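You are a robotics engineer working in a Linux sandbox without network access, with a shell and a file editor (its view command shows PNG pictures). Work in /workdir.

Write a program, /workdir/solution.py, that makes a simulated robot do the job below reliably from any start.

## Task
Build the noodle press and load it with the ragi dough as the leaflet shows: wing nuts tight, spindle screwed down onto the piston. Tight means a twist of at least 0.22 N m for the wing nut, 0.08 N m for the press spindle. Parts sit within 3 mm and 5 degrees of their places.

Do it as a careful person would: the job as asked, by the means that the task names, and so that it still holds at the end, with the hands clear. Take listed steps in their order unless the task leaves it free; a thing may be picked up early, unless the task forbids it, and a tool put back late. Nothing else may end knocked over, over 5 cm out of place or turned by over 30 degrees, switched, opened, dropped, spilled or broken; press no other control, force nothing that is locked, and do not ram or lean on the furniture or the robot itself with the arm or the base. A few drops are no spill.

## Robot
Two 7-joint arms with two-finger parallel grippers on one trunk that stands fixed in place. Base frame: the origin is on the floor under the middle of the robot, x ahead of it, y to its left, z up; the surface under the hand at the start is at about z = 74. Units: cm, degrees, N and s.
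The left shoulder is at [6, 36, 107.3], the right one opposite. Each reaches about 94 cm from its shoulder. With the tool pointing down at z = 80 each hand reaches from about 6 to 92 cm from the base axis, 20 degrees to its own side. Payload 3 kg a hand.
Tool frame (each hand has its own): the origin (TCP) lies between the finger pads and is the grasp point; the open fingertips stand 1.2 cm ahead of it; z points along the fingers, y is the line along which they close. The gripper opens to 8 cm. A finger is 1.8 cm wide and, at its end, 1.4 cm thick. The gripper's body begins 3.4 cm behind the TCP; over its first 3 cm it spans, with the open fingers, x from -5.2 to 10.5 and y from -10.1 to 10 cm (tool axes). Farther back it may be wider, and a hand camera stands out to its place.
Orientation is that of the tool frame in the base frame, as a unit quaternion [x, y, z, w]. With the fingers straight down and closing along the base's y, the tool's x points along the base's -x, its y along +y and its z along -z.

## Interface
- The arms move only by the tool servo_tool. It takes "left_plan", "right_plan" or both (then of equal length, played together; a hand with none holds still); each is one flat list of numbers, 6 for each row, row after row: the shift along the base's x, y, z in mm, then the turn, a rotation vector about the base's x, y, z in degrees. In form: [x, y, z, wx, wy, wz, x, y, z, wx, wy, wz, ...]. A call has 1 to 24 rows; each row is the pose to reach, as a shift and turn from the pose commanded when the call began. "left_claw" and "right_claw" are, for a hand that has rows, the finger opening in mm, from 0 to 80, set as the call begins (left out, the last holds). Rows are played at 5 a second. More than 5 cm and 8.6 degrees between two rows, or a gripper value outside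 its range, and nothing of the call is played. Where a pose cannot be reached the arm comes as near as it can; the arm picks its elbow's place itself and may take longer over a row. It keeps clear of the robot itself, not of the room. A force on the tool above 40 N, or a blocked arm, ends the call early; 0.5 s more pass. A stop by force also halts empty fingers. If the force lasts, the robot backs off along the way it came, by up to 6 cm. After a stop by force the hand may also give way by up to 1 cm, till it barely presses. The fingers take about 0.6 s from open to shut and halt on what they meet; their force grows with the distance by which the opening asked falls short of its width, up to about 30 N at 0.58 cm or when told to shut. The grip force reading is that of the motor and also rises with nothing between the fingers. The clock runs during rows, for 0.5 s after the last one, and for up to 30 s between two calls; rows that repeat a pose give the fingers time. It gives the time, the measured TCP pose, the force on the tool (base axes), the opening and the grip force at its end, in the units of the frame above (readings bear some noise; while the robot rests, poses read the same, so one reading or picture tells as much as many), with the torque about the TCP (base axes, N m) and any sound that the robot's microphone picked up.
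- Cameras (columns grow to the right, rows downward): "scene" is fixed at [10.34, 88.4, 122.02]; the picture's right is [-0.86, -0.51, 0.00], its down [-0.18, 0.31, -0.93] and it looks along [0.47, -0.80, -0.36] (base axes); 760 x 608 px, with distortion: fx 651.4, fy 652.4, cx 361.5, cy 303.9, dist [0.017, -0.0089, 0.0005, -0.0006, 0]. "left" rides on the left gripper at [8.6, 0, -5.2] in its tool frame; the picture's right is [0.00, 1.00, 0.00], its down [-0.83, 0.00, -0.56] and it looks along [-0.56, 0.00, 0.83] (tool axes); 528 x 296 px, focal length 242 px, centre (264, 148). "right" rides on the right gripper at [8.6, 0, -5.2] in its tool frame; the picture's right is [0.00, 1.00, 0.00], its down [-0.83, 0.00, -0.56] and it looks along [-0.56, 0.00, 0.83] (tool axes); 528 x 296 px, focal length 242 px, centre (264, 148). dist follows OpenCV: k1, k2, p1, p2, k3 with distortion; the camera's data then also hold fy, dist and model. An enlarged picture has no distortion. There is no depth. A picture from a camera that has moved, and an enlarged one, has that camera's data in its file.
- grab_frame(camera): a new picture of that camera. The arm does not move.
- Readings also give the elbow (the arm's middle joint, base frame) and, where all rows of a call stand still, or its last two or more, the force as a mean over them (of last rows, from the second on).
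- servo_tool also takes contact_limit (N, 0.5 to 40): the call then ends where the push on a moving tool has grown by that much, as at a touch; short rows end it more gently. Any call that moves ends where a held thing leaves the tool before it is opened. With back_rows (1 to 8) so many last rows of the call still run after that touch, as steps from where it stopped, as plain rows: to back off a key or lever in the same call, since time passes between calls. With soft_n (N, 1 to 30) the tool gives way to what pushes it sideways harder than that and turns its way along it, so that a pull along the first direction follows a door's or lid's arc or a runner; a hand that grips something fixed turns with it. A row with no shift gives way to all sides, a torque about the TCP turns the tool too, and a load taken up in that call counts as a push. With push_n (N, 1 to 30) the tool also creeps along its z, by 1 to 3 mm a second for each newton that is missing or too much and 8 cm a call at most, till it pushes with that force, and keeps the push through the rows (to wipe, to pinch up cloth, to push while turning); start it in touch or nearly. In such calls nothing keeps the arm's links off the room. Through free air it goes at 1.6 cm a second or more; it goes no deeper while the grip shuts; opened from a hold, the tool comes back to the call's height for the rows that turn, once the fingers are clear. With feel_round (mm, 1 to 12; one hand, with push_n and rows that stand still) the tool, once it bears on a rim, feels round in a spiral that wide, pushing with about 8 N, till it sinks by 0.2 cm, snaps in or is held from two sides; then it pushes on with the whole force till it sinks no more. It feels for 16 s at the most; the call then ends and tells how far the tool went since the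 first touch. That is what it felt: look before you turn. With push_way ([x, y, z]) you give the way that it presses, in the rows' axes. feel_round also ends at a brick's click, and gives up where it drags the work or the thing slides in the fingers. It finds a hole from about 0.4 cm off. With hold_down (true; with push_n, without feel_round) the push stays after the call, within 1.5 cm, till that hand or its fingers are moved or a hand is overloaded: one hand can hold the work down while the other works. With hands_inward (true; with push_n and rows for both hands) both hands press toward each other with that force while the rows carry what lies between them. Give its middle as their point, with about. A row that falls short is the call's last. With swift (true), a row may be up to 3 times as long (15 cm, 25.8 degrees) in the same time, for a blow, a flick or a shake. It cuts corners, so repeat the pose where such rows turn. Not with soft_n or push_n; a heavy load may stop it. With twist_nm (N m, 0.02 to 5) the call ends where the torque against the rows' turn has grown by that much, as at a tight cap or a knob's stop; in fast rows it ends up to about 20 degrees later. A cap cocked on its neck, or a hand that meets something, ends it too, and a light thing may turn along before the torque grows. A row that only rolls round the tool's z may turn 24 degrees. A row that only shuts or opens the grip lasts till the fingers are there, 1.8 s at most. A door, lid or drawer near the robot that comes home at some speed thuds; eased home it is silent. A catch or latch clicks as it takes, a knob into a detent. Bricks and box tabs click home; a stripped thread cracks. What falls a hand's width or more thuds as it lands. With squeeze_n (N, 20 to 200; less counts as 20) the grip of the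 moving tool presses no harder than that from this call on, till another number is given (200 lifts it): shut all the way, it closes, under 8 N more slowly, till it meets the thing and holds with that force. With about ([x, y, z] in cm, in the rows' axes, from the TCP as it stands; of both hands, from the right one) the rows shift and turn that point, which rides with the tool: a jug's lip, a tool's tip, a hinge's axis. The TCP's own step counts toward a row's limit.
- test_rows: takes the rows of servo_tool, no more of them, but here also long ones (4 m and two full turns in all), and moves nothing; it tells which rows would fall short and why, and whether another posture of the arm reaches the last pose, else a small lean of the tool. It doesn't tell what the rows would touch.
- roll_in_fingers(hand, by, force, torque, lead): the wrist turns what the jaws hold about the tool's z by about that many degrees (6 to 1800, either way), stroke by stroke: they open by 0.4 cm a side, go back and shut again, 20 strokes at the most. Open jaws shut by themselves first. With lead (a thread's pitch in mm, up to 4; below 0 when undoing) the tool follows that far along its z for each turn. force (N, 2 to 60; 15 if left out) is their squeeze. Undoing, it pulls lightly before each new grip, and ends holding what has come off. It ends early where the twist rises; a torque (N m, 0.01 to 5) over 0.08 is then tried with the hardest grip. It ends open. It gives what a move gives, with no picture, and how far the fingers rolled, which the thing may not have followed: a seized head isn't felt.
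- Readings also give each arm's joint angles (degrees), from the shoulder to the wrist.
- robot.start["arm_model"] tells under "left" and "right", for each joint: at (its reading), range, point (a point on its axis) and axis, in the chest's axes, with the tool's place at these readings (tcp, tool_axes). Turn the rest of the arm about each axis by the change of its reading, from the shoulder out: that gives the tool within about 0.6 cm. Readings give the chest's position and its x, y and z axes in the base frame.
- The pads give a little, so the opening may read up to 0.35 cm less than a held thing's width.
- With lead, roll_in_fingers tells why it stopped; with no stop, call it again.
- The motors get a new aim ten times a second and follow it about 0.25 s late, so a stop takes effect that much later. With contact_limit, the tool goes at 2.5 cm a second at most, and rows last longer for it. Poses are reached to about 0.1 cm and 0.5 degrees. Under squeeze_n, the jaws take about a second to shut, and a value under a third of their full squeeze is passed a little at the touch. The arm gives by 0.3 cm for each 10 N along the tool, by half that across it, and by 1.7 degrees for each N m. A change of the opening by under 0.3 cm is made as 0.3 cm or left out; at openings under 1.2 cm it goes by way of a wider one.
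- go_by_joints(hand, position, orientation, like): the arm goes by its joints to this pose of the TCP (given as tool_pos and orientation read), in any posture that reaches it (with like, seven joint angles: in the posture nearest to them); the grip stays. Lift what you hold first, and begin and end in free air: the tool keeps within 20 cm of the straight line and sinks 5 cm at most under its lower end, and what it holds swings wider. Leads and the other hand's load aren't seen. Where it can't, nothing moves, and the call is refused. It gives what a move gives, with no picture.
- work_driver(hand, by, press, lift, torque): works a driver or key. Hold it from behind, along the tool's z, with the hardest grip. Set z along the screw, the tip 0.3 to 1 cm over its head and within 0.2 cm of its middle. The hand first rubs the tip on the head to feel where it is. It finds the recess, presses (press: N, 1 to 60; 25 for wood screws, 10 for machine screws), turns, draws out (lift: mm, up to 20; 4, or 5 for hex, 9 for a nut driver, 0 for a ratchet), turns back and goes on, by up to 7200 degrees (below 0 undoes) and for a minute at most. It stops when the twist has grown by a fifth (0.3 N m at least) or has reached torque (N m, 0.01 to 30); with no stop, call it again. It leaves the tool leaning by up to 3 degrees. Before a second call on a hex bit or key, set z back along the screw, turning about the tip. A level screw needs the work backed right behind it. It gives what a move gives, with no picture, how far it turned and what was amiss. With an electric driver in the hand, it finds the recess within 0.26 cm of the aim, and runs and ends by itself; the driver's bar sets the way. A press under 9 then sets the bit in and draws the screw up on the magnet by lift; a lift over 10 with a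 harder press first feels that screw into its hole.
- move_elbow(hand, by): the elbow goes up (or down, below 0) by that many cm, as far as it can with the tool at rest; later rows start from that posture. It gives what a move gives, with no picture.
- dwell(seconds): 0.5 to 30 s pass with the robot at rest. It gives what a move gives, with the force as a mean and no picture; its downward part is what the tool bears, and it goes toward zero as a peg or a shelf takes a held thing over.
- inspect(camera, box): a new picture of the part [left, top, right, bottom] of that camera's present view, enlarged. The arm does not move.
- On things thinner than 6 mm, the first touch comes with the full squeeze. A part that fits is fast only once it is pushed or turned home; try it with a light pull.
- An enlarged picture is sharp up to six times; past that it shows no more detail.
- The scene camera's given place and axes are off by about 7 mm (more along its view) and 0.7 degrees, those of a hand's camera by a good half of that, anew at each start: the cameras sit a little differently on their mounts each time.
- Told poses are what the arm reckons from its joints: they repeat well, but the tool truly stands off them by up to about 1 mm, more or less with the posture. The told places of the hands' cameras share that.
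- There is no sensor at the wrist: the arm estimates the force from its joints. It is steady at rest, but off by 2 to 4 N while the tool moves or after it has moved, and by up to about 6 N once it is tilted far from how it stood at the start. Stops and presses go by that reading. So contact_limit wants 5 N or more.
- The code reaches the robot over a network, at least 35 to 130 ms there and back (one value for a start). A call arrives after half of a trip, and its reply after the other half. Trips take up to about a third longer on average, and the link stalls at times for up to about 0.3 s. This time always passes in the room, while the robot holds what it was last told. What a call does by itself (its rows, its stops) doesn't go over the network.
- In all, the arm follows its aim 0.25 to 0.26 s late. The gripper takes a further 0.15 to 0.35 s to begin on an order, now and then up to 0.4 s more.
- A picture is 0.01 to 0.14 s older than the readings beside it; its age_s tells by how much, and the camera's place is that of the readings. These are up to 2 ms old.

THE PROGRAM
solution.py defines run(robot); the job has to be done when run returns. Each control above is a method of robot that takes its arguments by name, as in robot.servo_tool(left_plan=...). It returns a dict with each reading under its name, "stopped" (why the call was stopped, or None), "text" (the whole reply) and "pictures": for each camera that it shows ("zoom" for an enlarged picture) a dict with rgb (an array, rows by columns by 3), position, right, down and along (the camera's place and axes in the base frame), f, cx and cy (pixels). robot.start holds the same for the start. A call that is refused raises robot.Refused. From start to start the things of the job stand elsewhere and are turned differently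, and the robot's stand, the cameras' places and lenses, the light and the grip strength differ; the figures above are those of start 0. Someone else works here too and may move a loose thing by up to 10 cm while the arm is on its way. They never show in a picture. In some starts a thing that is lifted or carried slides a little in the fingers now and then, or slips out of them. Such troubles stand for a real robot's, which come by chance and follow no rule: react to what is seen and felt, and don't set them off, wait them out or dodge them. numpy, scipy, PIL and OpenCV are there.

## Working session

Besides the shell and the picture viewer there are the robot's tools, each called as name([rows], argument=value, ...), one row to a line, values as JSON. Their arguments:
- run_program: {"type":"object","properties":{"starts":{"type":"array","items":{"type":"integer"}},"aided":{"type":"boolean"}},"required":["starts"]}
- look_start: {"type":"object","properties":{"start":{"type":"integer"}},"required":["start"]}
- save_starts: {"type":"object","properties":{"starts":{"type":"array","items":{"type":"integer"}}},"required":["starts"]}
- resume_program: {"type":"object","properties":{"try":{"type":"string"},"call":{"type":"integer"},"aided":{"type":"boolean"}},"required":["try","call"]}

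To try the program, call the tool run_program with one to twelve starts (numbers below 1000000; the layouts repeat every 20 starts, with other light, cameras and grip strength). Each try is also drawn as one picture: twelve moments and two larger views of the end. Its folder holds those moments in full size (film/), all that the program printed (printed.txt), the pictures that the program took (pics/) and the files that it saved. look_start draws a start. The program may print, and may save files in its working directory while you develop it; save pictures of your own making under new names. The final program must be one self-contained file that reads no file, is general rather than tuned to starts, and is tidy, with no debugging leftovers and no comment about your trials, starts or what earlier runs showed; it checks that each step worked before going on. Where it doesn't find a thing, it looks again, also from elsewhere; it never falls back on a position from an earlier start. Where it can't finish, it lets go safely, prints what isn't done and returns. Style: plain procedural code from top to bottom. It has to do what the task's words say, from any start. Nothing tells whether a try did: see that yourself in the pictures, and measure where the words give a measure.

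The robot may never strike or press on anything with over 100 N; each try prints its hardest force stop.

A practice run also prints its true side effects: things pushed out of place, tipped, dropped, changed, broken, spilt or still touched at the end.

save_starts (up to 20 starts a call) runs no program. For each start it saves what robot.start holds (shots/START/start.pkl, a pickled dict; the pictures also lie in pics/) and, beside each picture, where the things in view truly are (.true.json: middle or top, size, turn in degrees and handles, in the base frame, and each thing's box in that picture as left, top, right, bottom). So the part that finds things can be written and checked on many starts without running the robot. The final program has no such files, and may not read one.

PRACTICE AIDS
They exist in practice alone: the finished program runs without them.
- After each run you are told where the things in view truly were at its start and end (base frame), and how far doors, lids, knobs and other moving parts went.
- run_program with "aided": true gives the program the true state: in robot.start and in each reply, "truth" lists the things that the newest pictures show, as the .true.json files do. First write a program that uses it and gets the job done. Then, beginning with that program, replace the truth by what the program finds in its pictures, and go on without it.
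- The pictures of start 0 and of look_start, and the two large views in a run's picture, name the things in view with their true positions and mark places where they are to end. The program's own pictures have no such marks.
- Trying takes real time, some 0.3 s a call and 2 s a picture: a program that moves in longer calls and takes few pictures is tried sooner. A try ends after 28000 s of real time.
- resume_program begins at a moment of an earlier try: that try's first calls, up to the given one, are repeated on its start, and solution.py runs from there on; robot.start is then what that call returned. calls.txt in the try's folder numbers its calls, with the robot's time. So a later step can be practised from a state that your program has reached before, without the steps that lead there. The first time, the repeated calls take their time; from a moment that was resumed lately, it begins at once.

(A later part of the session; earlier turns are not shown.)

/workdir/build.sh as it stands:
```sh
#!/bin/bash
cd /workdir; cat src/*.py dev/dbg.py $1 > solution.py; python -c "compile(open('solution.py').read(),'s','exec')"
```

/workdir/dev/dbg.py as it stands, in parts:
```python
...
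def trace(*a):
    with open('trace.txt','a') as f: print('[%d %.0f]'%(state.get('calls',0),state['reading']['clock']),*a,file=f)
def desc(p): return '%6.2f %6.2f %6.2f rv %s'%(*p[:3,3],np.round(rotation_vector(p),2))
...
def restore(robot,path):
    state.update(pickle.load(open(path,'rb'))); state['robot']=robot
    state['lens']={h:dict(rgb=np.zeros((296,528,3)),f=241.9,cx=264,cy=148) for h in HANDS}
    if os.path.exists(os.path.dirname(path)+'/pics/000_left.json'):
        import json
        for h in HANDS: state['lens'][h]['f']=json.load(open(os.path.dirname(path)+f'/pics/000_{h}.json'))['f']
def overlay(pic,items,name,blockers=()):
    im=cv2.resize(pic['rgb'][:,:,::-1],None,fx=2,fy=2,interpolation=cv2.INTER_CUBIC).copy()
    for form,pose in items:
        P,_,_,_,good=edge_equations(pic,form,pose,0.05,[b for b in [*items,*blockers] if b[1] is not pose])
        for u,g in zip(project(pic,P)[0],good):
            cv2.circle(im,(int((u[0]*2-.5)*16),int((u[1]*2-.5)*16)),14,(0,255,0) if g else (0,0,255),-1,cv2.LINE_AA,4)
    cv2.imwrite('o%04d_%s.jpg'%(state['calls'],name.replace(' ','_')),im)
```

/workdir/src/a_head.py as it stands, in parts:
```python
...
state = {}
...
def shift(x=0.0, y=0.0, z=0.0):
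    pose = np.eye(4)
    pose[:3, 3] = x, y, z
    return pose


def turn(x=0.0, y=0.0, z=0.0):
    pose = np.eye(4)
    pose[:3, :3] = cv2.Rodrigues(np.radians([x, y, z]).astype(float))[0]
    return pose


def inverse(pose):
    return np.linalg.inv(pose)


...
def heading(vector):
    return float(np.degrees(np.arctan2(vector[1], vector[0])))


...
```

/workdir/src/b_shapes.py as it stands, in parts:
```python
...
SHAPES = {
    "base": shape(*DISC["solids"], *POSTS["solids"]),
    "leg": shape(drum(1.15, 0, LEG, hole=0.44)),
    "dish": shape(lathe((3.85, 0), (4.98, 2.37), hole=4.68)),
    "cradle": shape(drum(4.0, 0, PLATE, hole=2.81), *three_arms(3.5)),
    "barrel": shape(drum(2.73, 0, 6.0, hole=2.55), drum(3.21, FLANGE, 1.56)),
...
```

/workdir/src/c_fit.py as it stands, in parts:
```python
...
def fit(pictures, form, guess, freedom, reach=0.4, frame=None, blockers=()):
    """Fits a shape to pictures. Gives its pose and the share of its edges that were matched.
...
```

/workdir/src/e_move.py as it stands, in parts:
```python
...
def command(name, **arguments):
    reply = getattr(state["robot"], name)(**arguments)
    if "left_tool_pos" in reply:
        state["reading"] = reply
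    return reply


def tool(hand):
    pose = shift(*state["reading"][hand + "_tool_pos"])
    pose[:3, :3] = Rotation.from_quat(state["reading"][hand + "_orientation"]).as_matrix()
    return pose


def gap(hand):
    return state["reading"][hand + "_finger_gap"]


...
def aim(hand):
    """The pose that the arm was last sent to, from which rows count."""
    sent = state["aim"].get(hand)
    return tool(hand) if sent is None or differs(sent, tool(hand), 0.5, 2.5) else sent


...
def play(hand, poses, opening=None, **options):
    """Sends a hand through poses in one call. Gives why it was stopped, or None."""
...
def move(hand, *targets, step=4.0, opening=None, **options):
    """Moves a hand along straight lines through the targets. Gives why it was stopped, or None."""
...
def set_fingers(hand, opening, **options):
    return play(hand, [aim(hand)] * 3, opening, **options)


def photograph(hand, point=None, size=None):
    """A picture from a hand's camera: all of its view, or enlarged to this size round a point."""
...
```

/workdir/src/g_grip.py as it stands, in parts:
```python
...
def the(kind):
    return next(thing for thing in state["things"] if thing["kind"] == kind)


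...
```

```bash
cd /workdir && cat src/g_grip.py src/h_steps.py
```

```text
# ---------------------------------------------------------------- choosing grips

# For parts gripped from above across their axis: the height of the grip and their width there.
ACROSS = {"leg": (5.0, 2.3), "sleeve": (5.5, 1.8), "barrel": (5.6, 5.46), "die": (1.6, 4.72), "dough": (2.7, 3.84),
          "piston": (3.0, 1.56), "head plate": (2.15, 3.4)}
SYMMETRY = {"cradle": 120, "head plate": 120, "wing nut": 180, "spindle": 180}
PLAY = 1.6


def grips(kind):
    """The tool poses, in a part's own frame, in which it goes into the press, each with the width between the pads."""
    if kind in ACROSS:
        height, width = ACROSS[kind]
        return [(pointing_down((0, 0, height), yaw), width) for yaw in range(0, SYMMETRY.get(kind, 15), 15)]
    if kind == "dish":
        return [(shift(4.78, 0, 2.25) @ turn(y=24) @ pointing_down((0, 0, 0), side), 0.3) for side in (90, -90)]
    if kind == "cradle":
        return [(turn(z=a) @ pointing_down((3.4, 0, 1.3), side), 1.2) for a in (45, 60, 75) for side in (90, -90)]
    if kind == "wing nut":
        return [(pointing_down((0, 0, 1.9), 90), 4.14)]
    return [(pointing_down((0, 0, SPINDLE_BAR + 0.1), 0), 1.96)]


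def alike(kind, pose):
    """All the poses in which a part looks as it does in this one."""
    return [pose @ turn(z=a) for a in range(0, 360, SYMMETRY.get(kind, 15))]


def others_than(thing):
    return [other for other in state["things"] if other is not thing]


def the(kind):
    return next(thing for thing in state["things"] if thing["kind"] == kind)


def first(pair):
    return pair[0]


def merit(hand, pose, opening, cloud):
    """How good a tool pose is: its clearance, less a little for a wrist turned far. Below zero it won't do."""
    if not reachable(hand, pose) or not reachable(hand, raised(pose, TRAVEL), 1):
        return -1.0
    room = clearance(hand, pose, HAND_BODY + fingers(opening), cloud) - 0.15
    ahead = wrap(heading(pose[:3, 1]) - 90 - heading(pose[:3, 3] - SHOULDERS[hand]))
    return room if room < 0 else min(room, 1.5) * (1 - abs(ahead) / 720) * (1 if reachable(hand, pose, 5) else 0.3)


def best_pose(hand, poses, opening, cloud):
    return max(((merit(hand, pose, opening, cloud), pose) for pose in poses), key=first)


def obstacles(thing):
    return cloud_of([other for other in others_than(thing) if other["kind"] != HOLDERS.get(thing["kind"])])


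def route(thing, seat, cloud):
    """The best way to take a part straight to its seat: hand, tool poses at both ends and width. None if there is none."""
    kind, options = thing["kind"], []
    for hand in HANDS:
        for grip, width in grips(kind):
            near, start = best_pose(hand, [pose @ grip for pose in alike(kind, thing["pose"])], width + PLAY, cloud)
            ends = [shift(z=0.6) @ raised(pose @ grip, LOWEST.get(kind, 0)) for pose in alike(kind, seat)]
            far, end = best_pose(hand, ends, width + 1, cloud) if near > 0 else (-1, None)
            options.append((min(near, far) * (near + far + 4), hand, start, end, width))
    best = max(options, key=first)
    return best[1:] if best[0] > 0 else None


# For parts that lie on their side: the height on their axis at which they are taken, their width there,
# and how far from upright they may be let go.
SIDEWAYS = {"leg": (4.5, 2.3, 0), "sleeve": (5.2, 1.8, 0), "wing nut": (1.55, 4.14, 26)}


def holds(thing):
    """Ways to take a part and set it down again: a cost, the tool pose, the width, and how far to tip it on the way."""
    kind, pose = thing["kind"], thing["pose"]
    if lean(pose) < 30:
        return [(abs(tilt) / 40, shift(z=abs(tilt) / 90) @ same @ grip @ turn(y=tilt), width, 0)
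                for grip, width in grips(kind) for same in alike(kind, pose) for tilt in (0, -14, 14, -26, 26)]
    height, width, spare = SIDEWAYS[kind]
    ways = []
    for same in [pose] if spare else [pose, pose @ shift(z=2 * SHAPES[kind]["middle"][2]) @ turn(x=180)]:
        for side, tilts in ((1, (-23, -13, 0)), (-1, (46, 37, 0))):
            for tilt in tilts:
                start = pointing_down(apply(same, [0, 0, height]), heading(-side * same[:3, 2]), tilt)
                start = raised(start @ shift(z=-0.3), 0.15 + 1.2 * np.cos(np.radians(tilt)) + 0.95 * np.sin(np.radians(abs(tilt))))
                ways += [(short / 100, start, width, side * (90 - short)) for short in (0, 10, 18, 26) if short <= spare]
                ways.append((2, start, width, 0))
    if kind == "wing nut":
        ways += [(2.5 + abs(wrap(yaw - 90, 180)) / 50, raised(pointing_down(apply(pose, [0, 0, 0.9]), heading(pose[:3, 2]) + yaw), 1.4), 2.0 + abs(wrap(yaw - 90, 180)) / 15, 0)
                 for yaw in (90, -90, 75, 105, -75, -105, 60, 120, -60, -120)]
    return ways


def free_spots(thing, cloud):
    """Places among the things on the table, the roomiest first, where both hands reach if they can."""
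    low, high = state["room"]
    spots = np.array([(x, y) for x in np.arange(low[0], high[0], 1.5) for y in np.arange(low[1], high[1], 1.5)])
    room = cKDTree(cloud[:, :2]).query(spots)[0] - SHAPES[thing["kind"]]["radius"]
    far = np.max([np.linalg.norm(spots - SHOULDERS[hand][:2], axis=1) for hand in HANDS], axis=0)
    chosen = []
    for i in np.argsort(0.25 * np.maximum(far, 70) - np.minimum(room, 9)):
        if room[i] > 1.5 and all(np.linalg.norm(spots[i] - spot) > 5 for spot in chosen):
            chosen.append(spots[i])
    return chosen[:25]


def rested(kind, pose, spot):
    """The pose, shifted to touch the table with its middle over a spot."""
    corners = apply(pose, np.vstack([solid["corners"] for solid in SHAPES[kind]["solids"]]))
    return shift(*(spot - apply(pose, SHAPES[kind]["middle"])[:2]), state["table"] - corners[:, 2].min()) @ pose


def relay(thing, seat):
    """A way to set a part down, upright if it can be, where it is easier to take: hand, tool poses and width."""
    kind, cloud = thing["kind"], obstacles(thing)
    around = cloud_of(others_than(thing))
    spots = free_spots(thing, around)
    ways = sorted(((cost + (hand != state["working"]) / 100, hand, start, width, tip) for cost, start, width, tip in holds(thing)
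                   for hand in HANDS if reachable(hand, start)), key=first)
    merits = [merit(hand, start, width + PLAY, cloud) for _, hand, start, width, _ in ways[:120]]
    ranked = sorted(((way[0] - min(good, 0.5), *way[1:]) for good, way in zip(merits, ways) if good > 0), key=first)
    for cost, hand, start, width, tip in ranked[:16]:
        held = inverse(start) @ thing["pose"]
        for spot in spots:
            parts = [rested(kind, turn(z=yaw) @ start @ turn(y=tip) @ held, spot) for yaw in range(0, 360, 20)]
            if not tip and lean(thing["pose"]) > 30:
                parts = [part for part in parts if abs(wrap(heading(part[:3, 2]) - 180)) < 30]
            good, end = best_pose(hand, [part @ inverse(held) for part in parts], width + PLAY, around)
            if good > 0.1 and (lean(end @ held) > 30 or route({**thing, "pose": aligned(end @ held, UP)}, seat, around)):
                trace('relay',kind,hand,'cost %.2f tip %d spot'%(cost,tip),spot,'good %.2f'%good) #D
                return hand, start, end, width
    return None


# ---------------------------------------------------------------- finding parts again

def close_up(hand, kind, pose):
    return photograph(hand, apply(pose, SHAPES[kind]["middle"]), 2 * SHAPES[kind]["radius"] + 2)


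def views_of(point, away, angles):
    """Pictures of a point from these (yaw, slant) angles, each by a hand that gets there, the working one first."""
    for yaw, slant in angles:
        for hand in sorted(HANDS, key=lambda hand: hand != state["working"]):
            pose = viewpoint(point, away, heading(point - SHOULDERS[hand]) + yaw, slant)
            if reachable(hand, pose) and clearance(hand, pose, HAND_BODY + fingers(8), cloud_of(state["things"])) > 1.5:
                travel(hand, pose, opening=8)
                yield photograph(hand, point, 0.85 * away)
                break


def look_for(thing, near):
    """Finds a part that isn't where it was: round a point first, then all over the table. Says whether it did."""
    kind, point = thing["kind"], np.r_[near[:2], state["table"]]
    limits = point[0] - 16, point[0] + 16, point[1] - 18, point[1] + 18
    for attempt in range(3):
        pictures = survey(8.0 * attempt - 12) if attempt else list(views_of(point, 38, ((0, 12), (35, 30), (-35, 30))))
        for share, pose in find(pictures, kind, others_than(thing), WORK_AREA if attempt else limits):
            trace('look_for',attempt,kind,desc(pose),'%.2f'%share) #D
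            if share > 0.45 and sum(not differs(pose, other, 0.6, 180) for other in thing["missed"]) < 2:
                thing["pose"] = pose
                return True
    return False


def sight(hand, thing, reach):
    """Fits a loose part anew from where the hand is. Says whether it was there."""
    kind, known = thing["kind"], thing["pose"]
    picture = close_up(hand, kind, known)
    starts = [known, slid([picture], SHAPES[kind], known, reach)]
    pose, share = max((refined([picture], kind, start, others_than(thing), 0.25) for start in starts), key=share_of)
    trace('sight',kind,desc(inverse(known)@pose),'%.2f'%share); overlay(picture,[(SHAPES[kind],pose)],'sight '+kind) #D
    if share < 0.6 or not has_colour(picture, kind, pose):
        thing["missed"].append(known)
        return False
    if kind not in SYMMETRY:
        pose = shift(*pose[:3, 3] - known[:3, 3]) @ aligned(known, pose[:3, 2] if lean(known) > 30 else UP)
    middle = apply(pose, SHAPES[kind]["middle"])
    ray = middle - camera(picture)[:3, 3]
    thing["pose"] = shift(*ray * (apply(known, SHAPES[kind]["middle"]) - middle)[2] / ray[2]) @ pose
    return True


# ---------------------------------------------------------------- carrying parts

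def in_hand(hand, thing, held):
    """The pose of the held part in the tool frame, as the camera sees it now. None if it is gone."""
    kind, frame = thing["kind"], tool(hand)
    if gap(hand) < 0.15:
        return None
    picture = close_up(hand, kind, frame @ held)
    freedom = np.array([0.15, 0.15, 0.15, 2, 2, 2]) * (0.05 if kind == "dough" else 1)
    pose, share = fit([picture], SHAPES[kind], frame @ held, freedom, 0.4, frame, standing())
    trace('held',kind,desc(inverse(frame)@pose@inverse(held)),'%.2f'%share); overlay(picture,[(SHAPES[kind],pose)],'held '+kind) #D
    if kind == "dough" and (share < 0.4 or not has_colour(picture, kind, pose)):
        return None
    return inverse(frame) @ pose


def let_go(hand, opening, rise):
    set_fingers(hand, opening)
    state["held"] = None
    move(hand, shift(z=rise) @ aim(hand), step=2)


def pick(hand, thing, start, width):
    """Takes a part with the tool at this pose and lifts it. Gives its pose in the tool frame, or None."""
    kind, grip = thing["kind"], inverse(thing["pose"]) @ start
    travel(hand, shift(z=7) @ start, opening=width + PLAY)
    if not sight(hand, thing, 0.9):
        return None
    move(hand, shift(z=2.5) @ thing["pose"] @ grip, step=2)
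    if not sight(hand, thing, 0.3):
        return None
    for limit in (8, 12):
        if not move(hand, thing["pose"] @ grip, step=0.5, contact_limit=limit):
            break
    if differs(tool(hand), thing["pose"] @ grip, 0.3, 3):
        return None
    held = inverse(tool(hand)) @ thing["pose"]
    for opening in width + np.array([0.6, 0.26, -0.08, -0.42]) if kind == "dough" else [0]:
        set_fingers(hand, opening)
    show(hand,'gripped') #D
    state["held"] = thing
    held = in_hand(hand, thing, held)
    if held is not None:
        move(hand, shift(z=3) @ aim(hand), step=1.5)
        held = in_hand(hand, thing, held)
    if held is None:
        let_go(hand, width + PLAY, 4)
    return held


def carry(hand, thing, held, target):
    """Takes the held part to where the tool is at the target. Gives its pose in the tool frame there, or None."""
    travel(hand, target, load=apply(held, CLOUDS[thing["kind"]]))
    held = in_hand(hand, thing, held)
    if held is None:
        thing["pose"] = shift(*tool(hand)[:2, 3] - thing["pose"][:2, 3]) @ thing["pose"]
        let_go(hand, gap(hand), 4)
    return held


def lined_up(kind, seat, held, end):
    """The tool pose, turned much as the end pose is, that has the held part at its seat."""
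    if kind in SYMMETRY:
        poses = alike(kind, seat)
    else:
        poses = [shift(*seat[:3, 3] - (end @ held)[:3, 3]) @ aligned(end @ held, seat[:3, 2])]
    return min((pose @ inverse(held) for pose in poses), key=lambda pose: np.linalg.norm(rotation_vector(inverse(end) @ pose)))


def set_down(hand, thing, held, end, width):
    """Sets the held part on the table, much as the end pose has it. Says whether it did."""
    kind, planned = thing["kind"], end @ held
    held = carry(hand, thing, held, shift(z=3) @ end)
    if held is None:
        return False
    goal = lined_up(kind, planned, held, end)
    move(hand, shift(z=0.6) @ goal, step=1.5)
    if kind == "dough":
        move(hand, goal, step=0.3)
    for limit in () if kind == "dough" else (6, 9):
        move(hand, shift(z=-0.7) @ goal, step=0.15, contact_limit=limit)
        if tool(hand)[2, 3] < goal[2, 3] + 0.15:
            break
    show(hand,'put %.2f'%(tool(hand)[2,3]-goal[2,3])) #D
    pose = tool(hand) @ held
    if lean(pose) < 40:
        pose = aligned(pose, UP)
        pose = pose if pose[2, 2] > 0 else pose @ shift(z=2 * SHAPES[kind]["middle"][2]) @ turn(x=180)
    thing["pose"] = rested(kind, pose, apply(pose, SHAPES[kind]["middle"])[:2])
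    let_go(hand, width + PLAY, 4)
    return True


# ---------------------------------------------------------------- putting parts into the press

def standing():
    """The shapes and poses of the press as far as it is built, as they hide what is behind them."""
    return [(BARREL_WALL if thing["kind"] == "barrel" else SHAPES[thing["kind"]], thing["pose"])
            for thing in state["things"] if "place" in thing]


def sight_press(hand, point, load):
    """Fits the base anew from where the hand is, most closely round a point."""
    base = the("base")
    pictures = [photograph(hand), photograph(hand, point, 8)]
    pose, share = fit(pictures, SHAPES["base"], base["pose"], [0.15, 0.15, 0.04, 0.03, 0.03, 0.5], 0.2,
                      blockers=[load, *standing()[1:]])
    trace('press',desc(inverse(base['pose'])@pose),'%.2f'%share) #D
    overlay(pictures[1],[(SHAPES['base'],pose),load],'press',standing()[1:]) #D
    return pose


def line_up(hand, thing, place, held, end):
    """Brings the held part just over its place. Gives its pose in the tool frame and the tool pose that seats it."""
    kind, base = thing["kind"], the("base")["pose"]
    rise = ENTRY[kind] - place[2, 3]
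    held = carry(hand, thing, held, shift(z=rise + 1.5) @ lined_up(kind, base @ place, held, end))
    if held is None:
        return None, None
    base = sight_press(hand, apply(base @ place, [0, 0, rise]), (SHAPES[kind], tool(hand) @ held))
    goal = lined_up(kind, base @ place, held, end)
    move(hand, shift(z=rise + 0.4) @ goal)
    trace('err',(tool(hand)-goal)[:3,3]-[0,0,rise],rotation_vector(tool(hand)@inverse(goal))) #D
    return held, goal


def insert(hand, thing, place, held, end, width):
    """Lowers the held part into its place and lets it go. Says whether it did."""
    kind = thing["kind"]
    for attempt in range(4):
        held, goal = line_up(hand, thing, place, held, end)
        if held is None:
            return False
        entry = goal[2, 3] + ENTRY[kind] - place[2, 3]
        bottom = raised(shift(z=0.05) @ goal, LOWEST.get(kind, 0))
        inside = raised(bottom, entry - 0.8 - state["table"])
        for limit in (8, 11):
            if not move(hand, inside, step=0.2, contact_limit=limit):
                break
        show(hand,'in %.2f'%(tool(hand)[2,3]-entry)) #D
        if tool(hand)[2, 3] < (entry + inside[2, 3]) / 2:
            for limit in (10, 14, 14):
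                if not move(hand, bottom, step=0.6, contact_limit=limit):
                    break
            show(hand,'down %.2f'%(tool(hand)[2,3]-bottom[2,3])) #D
            let_go(hand, width + 1, state["table"] + ROD_TOP + 5 - tool(hand)[2, 3])
            return True
    return False


def seated(hand, thing, place):
    """Whether the part is seen to sit in its place."""
    kind, seat = thing["kind"], the("base")["pose"] @ place
    middle = apply(seat, SHAPES[kind]["middle"])
    around = [(POSTS, the("base")["pose"]), *(item for item in standing()[1:] if item[0] is BARREL_WALL or kind not in FILLING)]
    for picture in chain([close_up(hand, kind, seat)], views_of(middle, 26, ((0, 3), (50, 25), (-50, 25)))):
        pose, share = fit([picture], SHAPES[kind], seat, [0.15, 0.15, 0.1, 1, 1, 1], 0.35, blockers=around)
        trace('seated',kind,desc(inverse(seat)@pose),'%.2f'%share); overlay(picture,[(SHAPES[kind],pose)],'seated '+kind,around) #D
        if share > 0.6 and not differs(pose, seat, 0.45, 4):
            return True
    return False


def next_move(kind, seat):
    """The loose part of this kind to take next, the way to take it, and whether that way ends at the seat."""
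    loose = [thing for thing in state["things"] if thing["kind"] == kind and "place" not in thing]
    loose.sort(key=lambda thing: -distance(thing["pose"], seat))
    for thing in loose:
        way = route(thing, seat, obstacles(thing)) if lean(thing["pose"]) < 30 else None
        if way:
            return thing, way, True
    for thing in loose:
        way = relay(thing, seat)
        if way:
            return thing, way, False
    return None, None, False


def install(kind, place):
    """Gets one part of this kind into its place in the press. Says whether it did."""
    for _ in range(10):
        thing, way, direct = next_move(kind, the("base")["pose"] @ place)
        if thing is None:
            return False
        hand, start, end, width = way
        held = pick(hand, thing, start, width)
        if held is not None and not direct and set_down(hand, thing, held, end, width):
            continue
        if held is not None and direct and insert(hand, thing, place, held, end, width):
            if seated(hand, thing, place):
                thing.update(pose=the("base")["pose"] @ place, place=place)
                return True
        if state["held"] or not look_for(thing, thing["pose"][:3, 3]):
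            return False
    return False
```

```bash
cd /workdir && cat dev/dbg.py dev/lib.py dev/x4.py dev/x5.py dev/x6.py dev/x7.py; cat dev/mo.py; ls runs | tail -30; cat runs/017_start4/trace.txt | tail -60
```

```text
import pickle,time,sys,os
np.set_printoptions(precision=2,suppress=True,linewidth=200)
_log=[]
def trace(*a):
    with open('trace.txt','a') as f: print('[%d %.0f]'%(state.get('calls',0),state['reading']['clock']),*a,file=f)
def desc(p): return '%6.2f %6.2f %6.2f rv %s'%(*p[:3,3],np.round(rotation_vector(p),2))
_command=command
def command(name,**k):
    r=_command(name,**k); state['calls']=state.get('calls',0)+1
    if r.get('stopped'): trace('STOP',r['stopped'][:100])
    e=extra(r)
    if name not in('inspect','grab_frame') and e and state.get('verbose',1) : trace('   >',e[:400])
    return r
def extra(r):
    return ' | '.join(l for l in r['text'].split('\n') if l and not l.startswith(('stopped in','left_','right_','left j','right j','chest','clock','truth')))
def show(h,tag=''):
    r=state['reading']; p=tool(h)
    trace(tag,'p',p[:3,3],'rv',rotation_vector(p@np.diag([-1.,1,-1,1])),'F',r[h+'_ft_force'],'Tz',r[h+'_wrist_torque'][2],'gap',r[h+'_finger_gap'],r[h+'_finger_force'])
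def save(name):
    pickle.dump({k:v for k,v in state.items() if k not in('robot','lens')},open(name+'.pkl','wb')); trace('saved',name,'at call',state['calls'])
def restore(robot,path):
    state.update(pickle.load(open(path,'rb'))); state['robot']=robot
    state['lens']={h:dict(rgb=np.zeros((296,528,3)),f=241.9,cx=264,cy=148) for h in HANDS}
    if os.path.exists(os.path.dirname(path)+'/pics/000_left.json'):
        import json
        for h in HANDS: state['lens'][h]['f']=json.load(open(os.path.dirname(path)+f'/pics/000_{h}.json'))['f']
def overlay(pic,items,name,blockers=()):
    im=cv2.resize(pic['rgb'][:,:,::-1],None,fx=2,fy=2,interpolation=cv2.INTER_CUBIC).copy()
    for form,pose in items:
        P,_,_,_,good=edge_equations(pic,form,pose,0.05,[b for b in [*items,*blockers] if b[1] is not pose])
        for u,g in zip(project(pic,P)[0],good):
            cv2.circle(im,(int((u[0]*2-.5)*16),int((u[1]*2-.5)*16)),14,(0,255,0) if g else (0,0,255),-1,cv2.LINE_AA,4)
    cv2.imwrite('o%04d_%s.jpg'%(state['calls'],name.replace(' ','_')),im)
import sys,glob,pickle,json,time
import numpy as np
np.set_printoptions(precision=3,suppress=True,linewidth=200)
for _f in sorted(glob.glob('/workdir/src/*.py')): exec(compile(open(_f).read(),_f,'exec'))
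state['mount']={h:np.eye(4) for h in HANDS}; state['table']=74.0; state['things']=[]
def overlay(pic,form,pose,blockers=(),scale=1,im=None,col=None):
    if im is None: im=cv2.resize(pic['rgb'][:,:,::-1],None,fx=scale,fy=scale,interpolation=cv2.INTER_CUBIC).copy()
    P,_,_,_,good=edge_equations(pic,form,pose,0.05,blockers)
    for u,g in zip(project(pic,P)[0],good):
        cv2.circle(im,(int((u[0]*scale-.5)*16),int((u[1]*scale-.5)*16)),10,col or ((0,255,0) if g else (0,0,255)),-1,cv2.LINE_AA,4)
    return im
def mosaic(ims,cols,out='/tmp/m1.png',size=None):
    if size is None: size=(max(i.shape[1] for i in ims),max(i.shape[0] for i in ims))
    t=[]
    for i in ims:
        s=min(size[0]/i.shape[1],size[1]/i.shape[0])
        j=cv2.resize(i,None,fx=s,fy=s,interpolation=cv2.INTER_AREA if s<1 else cv2.INTER_CUBIC) if s!=1 else i
        c=np.zeros((size[1],size[0],3),np.uint8); c[:min(j.shape[0],size[1]),:min(j.shape[1],size[0])]=j[:size[1],:size[0]]; t.append(c)
    while len(t)%cols: t.append(np.zeros_like(t[0]))
    cv2.imwrite(out,np.vstack([np.hstack(t[i:i+cols]) for i in range(0,len(t),cols)]))
def desc(p): return '%6.2f %6.2f %6.2f rv %s'%(*p[:3,3],np.round(rotation_vector(p),2))
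NAMES={'press base':'base','steel noodle dish':'dish','barrel cradle':'cradle','head plate':'head plate','press barrel':'barrel','noodle die':'die','ragi dough':'dough','brass piston':'piston','black press leg':'leg','steel press sleeve':'sleeve','wing nut':'wing nut'}
import cv2
def loadpic(path,hand):
    d=json.load(open(path+'.json')); d['rgb']=cv2.imread(path+'.png')[:,:,::-1].copy(); return prepared(d,hand)
def trace(*a): print(*a)
def run(robot):
    set_up(robot)
    get_to_know(); save('known')
    for i,(kind,place) in enumerate(STEPS[:13]):
        trace('=====',i,kind)
        if not install(kind,place): trace('FAILED'); print('FAILED',i,kind); return
        save('s%02d'%i)
    for _ in range(3):
        thing,way,direct=next_move('wing nut',the('base')['pose']@STEPS[13][1])
        if direct: break
        hand,start,end,width=way
        held=pick(hand,thing,start,width)
        if held is not None: set_down(hand,thing,held,end,width)
    save('nut')
def run(robot):
    restore(robot,'/workdir/runs/017_start4/nut.pkl')
    kind,place=STEPS[13]; seat=the('base')['pose']@place
    thing,(hand,start,end,width),direct=next_move(kind,seat)
    trace(hand,direct)
    held=pick(hand,thing,start,width)
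    g=grips(kind)[0][0]
    place=min((place@turn(z=a) for a in range(0,360,10)),key=lambda p:abs(wrist_turn(hand,the('base')['pose']@p@g)-110))
    end=the('base')['pose']@place@g
    held,goal=line_up(hand,thing,place,held,end)
    top=goal[2,3]+ROD_TOP-place[2,3]
    state['x']=(hand,held,goal,top,place); save('over')
    def st(tag): show(hand,tag+' dz %.2f j7 %.0f'%(tool(hand)[2,3]-top,state['reading'][hand+'_joint angles'][6]))
    def snap(tag): overlay(photograph(hand,(tool(hand)@held)[:3,3],5),[(SHAPES[kind],tool(hand)@held)],tag)
    st('over'); snap('over')
    move(hand,goal,step=0.1,contact_limit=6); st('touch'); snap('touch')
    axis=shift(*(tool(hand)@held)[:3,3])
    for k in range(4):
        a=aim(hand)
        play(hand,[moved(a,axis,[0,0,0,0,0,-7.5*i]) for i in range(1,9)],push_n=4,twist_nm=0.3); st('turn%d'%k)
    snap('turned')
    move(hand,shift(z=.3)@aim(hand),step=.1,contact_limit=6); st('pull'); snap('pull')
    set_fingers(hand,5.0); st('open'); snap('open')
    save('started')
def run(robot):
    restore(robot,'/workdir/runs/018_start4/started.pkl')
    hand,held,goal,top,place=state['x']
    trace(robot.start.get('arm_model',{}).get('left',{}).__repr__()[:10])
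    def st(tag):
        r=state['reading']; trace(tag,'dz %.2f j7 %.0f yaw %.1f'%(tool(hand)[2,3]-top,r[hand+'_joint angles'][6],heading(tool(hand)[:3,1])),tool(hand)[:2,3],'F',r[hand+'_ft_force'],'Tz',r[hand+'_wrist_torque'][2],'gap',gap(hand))
    rod=(the('base')['pose']@place)[:2,3]
    set_fingers(hand,5.4)
    move(hand,pointing_down((*rod,tool(hand)[2,3]),heading(tool(hand)[:3,1])-90)); st('centred')
    for k in range(14):
        a=aim(hand)
        play(hand,[a@turn(z=-22.5*i) for i in range(1,9)]+[a@turn(z=-180)]); 
        set_fingers(hand,0); st('shut')
        a=aim(hand); n=24 if k>7 else 12
        s=play(hand,[shift(z=-0.125*i/n/2)@a@turn(z=180/n*i) for i in range(1,n+1)],twist_nm=0.25); st('stroke%d'%k)
        if s: break
        set_fingers(hand,5.4)
    save('snug')
    for k in range(25):
        a=aim(hand); s=play(hand,[a@turn(z=1.5),a@turn(z=3),a@turn(z=3)]); st('more%d'%k)
        if s or abs(state['reading'][hand+'_wrist_torque'][2])>2.5: break
def run(robot):
    restore(robot,'/workdir/runs/019_start4/snug.pkl')
    hand,held,goal,top,place=state['x']
    def st(tag):
        r=state['reading']; trace(tag,'dz %.2f j7 %.0f yaw %.1f'%(tool(hand)[2,3]-top,r[hand+'_joint angles'][6],heading(tool(hand)[:3,1])),'F',r[hand+'_ft_force'],'Tz',r[hand+'_wrist_torque'][2],'gap',gap(hand))
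    def T(): return state['reading'][hand+'_wrist_torque'][2]
    log=[]
    for k in range(100):
        if state['reading'][hand+'_joint angles'][6]<-185:
            set_fingers(hand,5.4); a=aim(hand); play(hand,[a@turn(z=-22.5*i) for i in range(1,9)]+[a@turn(z=-180)]); set_fingers(hand,0)
        a=aim(hand); s=play(hand,[shift(z=-.125/60)@a@turn(z=6)]); log.append(T())
        if abs(T())>.33: break
    trace(len(log),log); st('rise'); save('rise')
    for k in range(30):
        a=aim(hand); s=play(hand,[a@turn(z=3)]); st('more%d'%k)
        if s or abs(T())>3 or state['reading'][hand+'_joint angles'][6]<-205: break
import sys,cv2,glob
import numpy as np
import os
fs=[f for f in sys.argv[2:] if os.path.exists(f)]; cols=int(sys.argv[1]); w=min(1560//cols,1056); h=w*296//528
t=[]
for f in fs:
    i=cv2.imread(f); s=min(w/i.shape[1],h/i.shape[0]); j=cv2.resize(i,None,fx=s,fy=s,interpolation=cv2.INTER_AREA if s<1 else cv2.INTER_CUBIC)
    c=np.zeros((h,w,3),np.uint8); c[:min(h,j.shape[0]),:min(w,j.shape[1])]=j[:h,:w]; cv2.putText(c,f.split('/')[-1][:-4],(3,14),0,.5,(0,255,255),1); t.append(c)
while len(t)%cols: t.append(np.zeros_like(t[0]))
cv2.imwrite('/tmp/m1.png',np.vstack([np.hstack(t[i:i+cols]) for i in range(0,len(t),cols)]))
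003_start0
004_start0
005_start7
006_start7
007_start11
007_start7
008_start0
008_start1
008_start10
008_start2
008_start3
008_start4
008_start5
008_start6
008_start8
008_start9
009_start0
009_start7
010_start7
011_start7
012_start7
013_start7
014_start7
015_start7
016_start7
017_start2
017_start4
018_start4
019_start4
020_start4
[258 372] gripped p [ 37.35 -16.37  79.52] rv [  0.     0.   -56.46] F [1.4, -0.6, 2.2] Tz 0.09 gap 1.71 36.9
[259 372] held sleeve   0.01  -0.01  -0.03 rv [ 0.37  0.1  -0.29] 0.93
[261 373] held sleeve  -0.02   0.06   0.04 rv [-0.2   0.02 -0.69] 1.00
[263 378] held sleeve   0.09  -0.01  -0.04 rv [ 0.01 -0.03  0.42] 0.89
[265 378] press  -0.02   0.05   0.01 rv [ 0.    0.01 -0.08] 0.83
[266 379] err [ 0.   -0.02  0.45] [ 0.04 -0.17  0.09]
[267 381] in -0.79 p [54.78 25.04 94.73] rv [  0.23  -0.23 -15.06] F [0.9, -0.2, 0.9] Tz 0.02 gap 1.71 37.4
[268 385] down 0.01 p [54.79 25.08 87.7 ] rv [  0.23  -0.23 -15.06] F [1.9, -0.8, 0.9] Tz 0.05 gap 1.71 37.3
[271 388] seated sleeve  -0.01   0.03   0.01 rv [-0.09  0.13 -0.03] 0.91
[271 388] saved s09 at call 271
[271 388] ===== 10 sleeve
[273 391] sight sleeve  -0.06   0.06   0.05 rv [-0.06  0.03 -0.9 ] 0.93
[275 393] sight sleeve  -0.07   0.00   0.06 rv [-0.04  0.04 -3.46] 0.93
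[277 397] gripped p [48.3   3.29 79.51] rv [  0.     0.   -30.49] F [2.0, -0.3, 2.0] Tz 0.08 gap 1.77 37.2
[278 397] held sleeve   0.03  -0.06  -0.05 rv [-0.25  0.11  0.03] 0.85
[280 398] held sleeve  -0.01   0.00   0.01 rv [-0.01  0.11  0.24] 0.96
[282 401] held sleeve   0.03   0.02  -0.03 rv [0.2  0.   0.12] 0.93
[284 401] press  -0.01  -0.02  -0.03 rv [-0.01  0.   -0.13] 0.81
[285 403] err [0.02 0.06 0.46] [-0.14 -0.04 -0.14]
[286 405] in -0.80 p [44.6  30.93 94.67] rv [ -0.23  -0.23 -15.29] F [1.0, -0.9, 0.1] Tz 0.18 gap 1.77 36.8
[287 408] down 0.03 p [44.53 30.93 87.67] rv [ -0.23  -0.23 -15.29] F [1.0, 0.3, 0.9] Tz 0.09 gap 1.77 36.5
[290 412] seated sleeve   0.01   0.03   0.06 rv [ 0.05 -0.01 -0.01] 0.97
[290 412] saved s10 at call 290
[290 412] ===== 11 sleeve
[292 415] sight sleeve   0.05   0.02   0.08 rv [-0.01  0.07  1.74] 0.92
[294 416] sight sleeve  -0.02   0.05   0.10 rv [-0.04  0.09 -8.1 ] 0.91
[296 420] gripped p [40.57  8.29 79.47] rv [ -0.24   0.   -47.28] F [0.6, -0.3, 1.4] Tz 0.11 gap 1.77 37.6
[297 420] held sleeve   0.08  -0.04  -0.06 rv [ 0.41  0.09 -0.2 ] 0.95
[299 421] held sleeve   0.01   0.01  -0.03 rv [ 0.   -0.1  -0.17] 0.82
[301 424] held sleeve   0.05   0.04   0.04 rv [-0.12 -0.02 -0.23] 0.84
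[303 424] press   0.02   0.01  -0.03 rv [0.01 0.01 0.2 ] 0.84
[304 426] err [-0.07  0.07  0.44] [-0.11 -0.17 -0.03]
[305 428] in -0.78 p [44.66 19.16 94.69] rv [  0.    -0.23 -15.17] F [0.5, -0.6, 0.0] Tz 0.12 gap 1.74 36.9
[306 431] down 0.03 p [44.62 19.15 87.67] rv [  0.    -0.23 -15.17] F [0.9, -0.5, 0.9] Tz 0.07 gap 1.74 36.6
[309 434] seated sleeve  -0.03   0.02   0.03 rv [ 0.01 -0.1  -0.05] 0.92
[309 434] saved s11 at call 309
[309 434] ===== 12 head plate
[311 439] sight head plate   0.02  -0.05   0.06 rv [-0.01  0.02  0.04] 0.98
[313 441] sight head plate  -0.03   0.01   0.09 rv [-0.    0.01 -0.02] 0.97
[315 444] gripped p [58.23 63.52 76.06] rv [-0.23  0.   21.32] F [1.5, 0.1, 2.0] Tz 0.05 gap 3.36 37.3
[316 444] held head plate   0.10   0.02  -0.11 rv [0.01 0.03 0.01] 0.93
[318 446] held head plate  -0.01  -0.02   0.01 rv [ 0.01 -0.01  0.  ] 0.93
[320 450] held head plate  -0.01  -0.02  -0.02 rv [0.05 0.16 0.  ] 0.91
[322 450] press  -0.01  -0.00  -0.04 rv [-0.01  0.01  0.41] 0.79
[323 451] err [0.   0.03 0.44] [-0.15  0.28 -0.1 ]
[324 453] in -0.81 p [48.01 25.06 91.23] rv [ -0.34   0.11 -14.95] F [1.7, -0.9, -3.4] Tz -0.04 gap 3.36 37.5
[325 455] STOP stopped in row 3 (left hand): the force on the tool changed by as much as was asked; the commanded p
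[326 456] down 0.18 p [48.03 25.02 90.59] rv [  0.23  -0.34 -15.06] F [1.0, -2.0, 2.8] Tz 0.04 gap 3.36 37.3
[329 459] seated head plate   0.03  -0.01  -0.07 rv [0.01 0.16 0.57] 0.92
[329 459] saved s12 at call 329
[329 459] relay wing nut left cost -0.40 tip 80 spot [34.73 -9.04] good 0.15
[332 472] sight wing nut   0.07   0.02  -0.01 rv [ 0.03 -1.36  1.06] 0.95
[334 473] sight wing nut  -0.01   0.04   0.08 rv [ 0.54  1.18 -1.14] 0.88
[336 477] gripped p [37.19 -3.88 75.59] rv [ 30.87  -7.91 146.45] F [1.4, -0.6, 1.3] Tz -0.08 gap 4.06 37.2
[337 477] held wing nut   0.07   0.06  -0.05 rv [ 0.8   0.32 -0.16] 0.92
[339 478] held wing nut   0.10  -0.00  -0.04 rv [-0.13  0.74  0.44] 0.94
[342 487] held wing nut   0.07  -0.09   0.02 rv [-0.25  0.45  0.23] 0.93
[344 490] STOP stopped in row 7 (left hand): the force on the tool changed by as much as was asked; the commanded p
[344 490] put -0.00 p [35.41 -9.27 75.87] rv [ 14.84  55.03 -27.51] F [1.9, -1.1, 3.4] Tz -0.26 gap 4.06 36.3
[346 493] saved nut at call 346
```

View /workdir/start0/pics/000_scene.png

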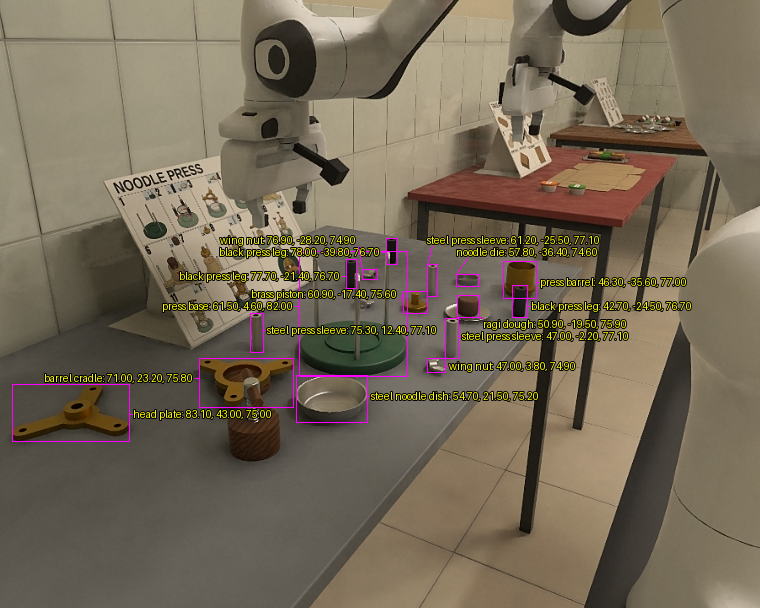

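```bash
cd /workdir && cat runs/020_start4/trace.txt | cut -c1-900 | head -50; cat runs/019_start4/trace.txt | cut -c1-200 | head -60
```

```text
[496 686] 81 [0.15, 0.15, 0.18, 0.11, 0.1, 0.15, 0.11, 0.0, 0.06, 0.1, 0.07, 0.1, 0.01, 0.02, 0.09, 0.11, 0.01, 0.14, 0.09, 0.07, 0.05, 0.02, -0.11, -0.01, 0.11, 0.02, 0.08, 0.09, -0.05, -0.1, 0.01, -0.03, 0.02, -0.07, 0.0, 0.07, 0.08, 0.06, -0.07, 0.03, -0.04, 0.02, 0.12, 0.11, 0.07, 0.02, 0.1, 0.07, 0.18, 0.08, 0.04, -0.03, 0.03, 0.05, 0.04, 0.03, 0.08, 0.06, 0.03, 0.06, 0.01, 0.02, 0.05, -0.01, -0.03, -0.01, 0.0, -0.07, -0.02, -0.04, -0.14, -0.03, -0.05, -0.04, 0.01, 0.08, 0.12, 0.15, 0.07, 0.12, 0.34]
[496 686] rise dz -0.76 j7 -163 yaw -65.2 F [6.2, -2.4, 0.1] Tz 0.34 gap 4.03
[496 686] saved rise at call 496
[497 687] more0 dz -0.76 j7 -165 yaw -68.1 F [6.2, -3.1, 0.3] Tz 0.29 gap 4.03
[498 688] more1 dz -0.78 j7 -168 yaw -71.4 F [4.9, -2.6, 0.6] Tz 0.32 gap 4.03
[499 689] more2 dz -0.79 j7 -170 yaw -74.0 F [3.0, -3.5, 0.5] Tz 0.39 gap 4.03
[500 690] more3 dz -0.81 j7 -173 yaw -76.9 F [3.8, -2.9, 0.7] Tz 0.48 gap 4.03
[501 690] more4 dz -0.81 j7 -175 yaw -80.0 F [4.2, -3.8, 0.9] Tz 0.47 gap 4.03
[502 691] more5 dz -0.82 j7 -178 yaw -82.9 F [3.4, -0.9, 0.5] Tz 0.52 gap 4.03
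[503 692] more6 dz -0.83 j7 -181 yaw -85.8 F [3.6, -0.6, 0.5] Tz 0.41 gap 4.03
[504 693] more7 dz -0.83 j7 -183 yaw -89.0 F [2.9, -3.0, 0.3] Tz 0.47 gap 4.03
[505 694] more8 dz -0.85 j7 -186 yaw -92.2 F [2.9, -0.7, 0.3] Tz 0.17 gap 4.0
[506 695] more9 dz -0.85 j7 -189 yaw -95.2 F [3.4, -0.8, -2.9] Tz 0.15 gap 4.0
[507 696] more10 dz -0.84 j7 -192 yaw -98.4 F [2.3, -0.6, -2.8] Tz 0.1 gap 3.97
[508 697] more11 dz -0.83 j7 -194 yaw -101.6 F [4.1, -1.2, -3.5] Tz 0.0 gap 3.94
[509 698] more12 dz -0.82 j7 -197 yaw -104.8 F [2.3, -0.3, -3.3] Tz -0.06 gap 3.89
[510 698] more13 dz -0.80 j7 -200 yaw -107.9 F [-0.6, -0.4, 0.1] Tz -0.19 gap 3.8
[511 700] STOP stopped in row 1 (left hand): the held thing left the tool; the commanded pose is now the measured o
[511 700] more14 dz -0.73 j7 -203 yaw -111.1 F [0.8, -3.8, 1.2] Tz 0.0 gap 1.62
[372 522] {'at': [8.
[374 525] centred dz -0.24 j7 -193 yaw -99.6 [54.69 24.93] F [1.1, -0.2, 0.6] Tz 0.01 gap 5.42
[376 529] shut dz -0.23 j7 -37 yaw 80.7 [54.7  24.97] F [0.7, -1.4, 0.4] Tz 0.03 gap 4.03
[377 532] stroke0 dz -0.31 j7 -194 yaw -99.8 [54.89 24.94] F [9.7, 1.3, 0.1] Tz -0.07 gap 4.03
[380 538] shut dz -0.33 j7 -37 yaw 80.7 [54.67 24.97] F [0.7, -1.2, 1.5] Tz -0.12 gap 4.03
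[381 543] stroke1 dz -0.42 j7 -194 yaw -100.0 [54.92 24.92] F [6.9, 0.1, 0.9] Tz 0.01 gap 4.03
[384 550] shut dz -0.39 j7 -37 yaw 80.7 [54.65 24.98] F [-0.2, 0.5, 0.3] Tz -0.01 gap 4.03
[385 552] stroke2 dz -0.46 j7 -194 yaw -99.8 [54.94 24.94] F [8.6, 0.4, 0.4] Tz -0.05 gap 4.03
[388 559] shut dz -0.48 j7 -37 yaw 80.4 [54.71 24.95] F [1.9, -0.8, 0.3] Tz -0.08 gap 4.03
[389 563] stroke3 dz -0.56 j7 -194 yaw -99.8 [54.87 24.95] F [7.4, 0.6, 0.6] Tz -0.07 gap 4.03
[392 570] shut dz -0.49 j7 -37 yaw 80.7 [54.7  24.95] F [1.2, 0.1, 0.5] Tz -0.05 gap 4.03
[393 574] stroke4 dz -0.56 j7 -193 yaw -99.8 [54.88 24.94] F [7.1, 0.6, 0.6] Tz 0.05 gap 4.03
[396 580] shut dz -0.58 j7 -37 yaw 80.4 [54.68 24.96] F [1.6, 0.0, 0.1] Tz 0.02 gap 4.03
[397 583] stroke5 dz -0.64 j7 -194 yaw -99.8 [54.91 24.92] F [6.8, 0.0, 1.5] Tz -0.09 gap 4.03
[400 590] shut dz -0.62 j7 -37 yaw 80.6 [54.67 24.93] F [0.9, -0.8, 1.2] Tz 0.0 gap 4.0
[401 594] stroke6 dz -0.68 j7 -193 yaw -99.6 [54.89 24.93] F [6.4, 1.0, 0.8] Tz -0.04 gap 4.03
[404 600] shut dz -0.71 j7 -37 yaw 80.5 [54.69 24.96] F [0.9, -1.4, 1.4] Tz 0.12 gap 4.0
[405 603] stroke7 dz -0.74 j7 -193 yaw -99.9 [54.87 24.92] F [6.1, 0.3, 0.2] Tz -0.05 gap 4.0
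[408 608] shut dz -0.74 j7 -36 yaw 80.6 [54.66 24.96] F [2.0, 0.8, 1.4] Tz -0.11 gap 4.0
[409 610] STOP stopped in row 4 (left hand): the torque grew by the amount asked; the commanded pose is now the mea
[409 610] stroke8 dz -0.74 j7 -55 yaw 60.5 [54.67 24.99] F [2.6, 1.2, 0.4] Tz 0.21 gap 4.0
[409 610] saved snug at call 409
[410 611] more0 dz -0.74 j7 -58 yaw 57.5 [54.67 25.  ] F [3.3, -0.4, 0.0] Tz 0.14 gap 4.0
[411 612] more1 dz -0.74 j7 -61 yaw 54.3 [54.67 25.01] F [1.6, -0.8, 0.0] Tz 0.04 gap 4.0
[412 613] more2 dz -0.74 j7 -63 yaw 51.5 [54.68 25.01] F [1.2, -0.4, 0.3] Tz 0.04 gap 4.0
[413 615] more3 dz -0.74 j7 -66 yaw 48.3 [54.68 25.02] F [1.4, -0.5, 0.0] Tz -0.01 gap 4.0
[414 616] more4 dz -0.74 j7 -68 yaw 45.3 [54.69 25.02] F [0.7, -0.4, 0.1] Tz -0.04 gap 4.0
[415 617] more5 dz -0.74 j7 -71 yaw 42.4 [54.69 25.03] F [0.9, -0.3, 0.3] Tz -0.07 gap 4.0
[416 618] more6 dz -0.75 j7 -74 yaw 39.4 [54.7  25.03] F [1.3, -0.3, 1.2] Tz -0.03 gap 4.0
[417 619] more7 dz -0.75 j7 -76 yaw 36.3 [54.7  25.03] F [1.8, -1.3, 1.3] Tz 0.05 gap 4.0
[418 620] more8 dz -0.75 j7 -79 yaw 33.5 [54.71 25.04] F [1.8, -1.4, 1.1] Tz -0.01 gap 4.0
[419 622] more9 dz -0.75 j7 -82 yaw 30.4 [54.71 25.04] F [5.0, -0.8, 1.4] Tz 0.04 gap 4.0
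[420 623] more10 dz -0.76 j7 -85 yaw 27.5 [54.72 25.04] F [5.0, -0.8, 1.4] Tz 0.11 gap 4.0
[421 624] more11 dz -0.76 j7 -87 yaw 24.5 [54.73 25.04] F [4.9, -0.3, 1.2] Tz 0.08 gap 4.0
[422 625] more12 dz -0.76 j7 -90 yaw 21.6 [54.74 25.04] F [4.9, -0.1, 0.7] Tz 0.1 gap 4.0
[423 626] more13 dz -0.76 j7 -92 yaw 18.6 [54.74 25.04] F [4.1, 3.0, 0.3] Tz 0.08 gap 4.0
[424 628] more14 dz -0.76 j7 -95 yaw 15.7 [54.75 25.04] F [3.5, 3.3, 0.4] Tz 0.06 gap 4.0
[425 629] more15 dz -0.77 j7 -98 yaw 12.3 [54.75 25.05] F [3.8, 2.4, 0.6] Tz -0.02 gap 4.0
[426 630] more16 dz -0.77 j7 -100 yaw 9.4 [54.76 25.05] F [4.3, 2.7, 0.8] Tz 0.03 gap 4.0
[427 631] more17 dz -0.77 j7 -103 yaw 6.6 [54.76 25.05] F [4.9, 0.0, 0.2] Tz 0.04 gap 4.0
[428 632] more18 dz -0.77 j7 -105 yaw 3.3 [54.77 25.05] F [3.5, 1.5, 0.2] Tz -0.02 gap 4.0
[429 634] more19 dz -0.78 j7 -108 yaw 0.6 [54.79 25.08] F [4.6, 2.1, 0.1] Tz -0.02 gap 4.0
[430 635] more20 dz -0.78 j7 -110 yaw -2.8 [54.79 25.08] F [6.1, 0.1, 0.3] Tz 0.01 gap 4.0
[431 636] more21 dz -0.78 j7 -113 yaw -5.6 [54.8  25.08] F [5.0, 3.0, 0.7] Tz 0.0 gap 4.0
[432 637] more22 dz -0.78 j7 -116 yaw -8.4 [54.8  25.07] F [5.6, 0.7, 1.0] Tz 0.01 gap 4.0
[433 638] more23 dz -0.79 j7 -118 yaw -11.4 [54.81 25.07] F [5.1, 0.7, 1.2] Tz 0.06 gap 4.0
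[434 639] more24 dz -0.79 j7 -121 yaw -14.4 [54.82 25.07] F [5.2, -0.1, 0.9] Tz 0.03 gap 4.0
```

```bash
cd /workdir && cat > dev/x8.py <<'E'
def run(robot):
    restore(robot,'/workdir/runs/020_start4/rise.pkl')
    hand,held,goal,top,place=state['x']
    def T(): return state['reading'][hand+'_wrist_torque'][2]
    def st(tag):
        r=state['reading']; trace(tag,'dz %.2f j7 %.0f yaw %.1f'%(tool(hand)[2,3]-top,r[hand+'_joint angles'][6],heading(tool(hand)[:3,1])),'F',r[hand+'_ft_force'],'Tz',T(),'gap',gap(hand))
    def many(n,s):
        v=[]
        for _ in range(n): command('dwell',seconds=s); v.append(T())
        return np.array(v)
    for s in (0.5,3):
        v=many(10,s); trace('dwell',s,v,v.mean(),v.std())
    set_fingers(hand,5.4); v=many(10,0.5); trace('open',v,v.mean(),v.std())
    def snap(tag):
        pic=photograph(hand,(the('base')['pose']@place)[:3,3]+[0,0,1],5)
        best=max((fit([pic],SHAPES['wing nut'],the('base')['pose']@shift(*place[:3,3])@turn(z=a),[.1,.1,.1,.1,.1,15],0.3) for a in range(0,180,15)),key=share_of)
        trace(tag,'nut',desc(inverse(the('base')['pose']@shift(*place[:3,3]))@best[0]),'%.2f'%best[1]); overlay(pic,[(SHAPES['wing nut'],best[0])],tag)
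    snap('open')
    a=aim(hand); play(hand,[a@turn(z=-22.5*i) for i in range(1,5)]+[a@turn(z=-90)]); snap('across')
    z=(the('base')['pose']@place)[2,3]+1.6
    move(hand,shift(z=z-aim(hand)[2,3])@aim(hand))
    a=aim(hand); play(hand,[a@turn(z=-22.5*i) for i in range(1,9)]+[a@turn(z=-180)]);
    set_fingers(hand,0); st('hub'); snap('hub')
    for k in range(30):
        a=aim(hand); s=play(hand,[a@turn(z=5)]); v=many(4,0.5); st('more%d %.2f'%(k,v.mean()))
        if k%3==2: snap('m%d'%k)
        if s or abs(T())>4 or state['reading'][hand+'_joint angles'][6]<-205: break
    set_fingers(hand,5.4); snap('end')
E
./build.sh dev/x8.py
```

```text
(no output)
```

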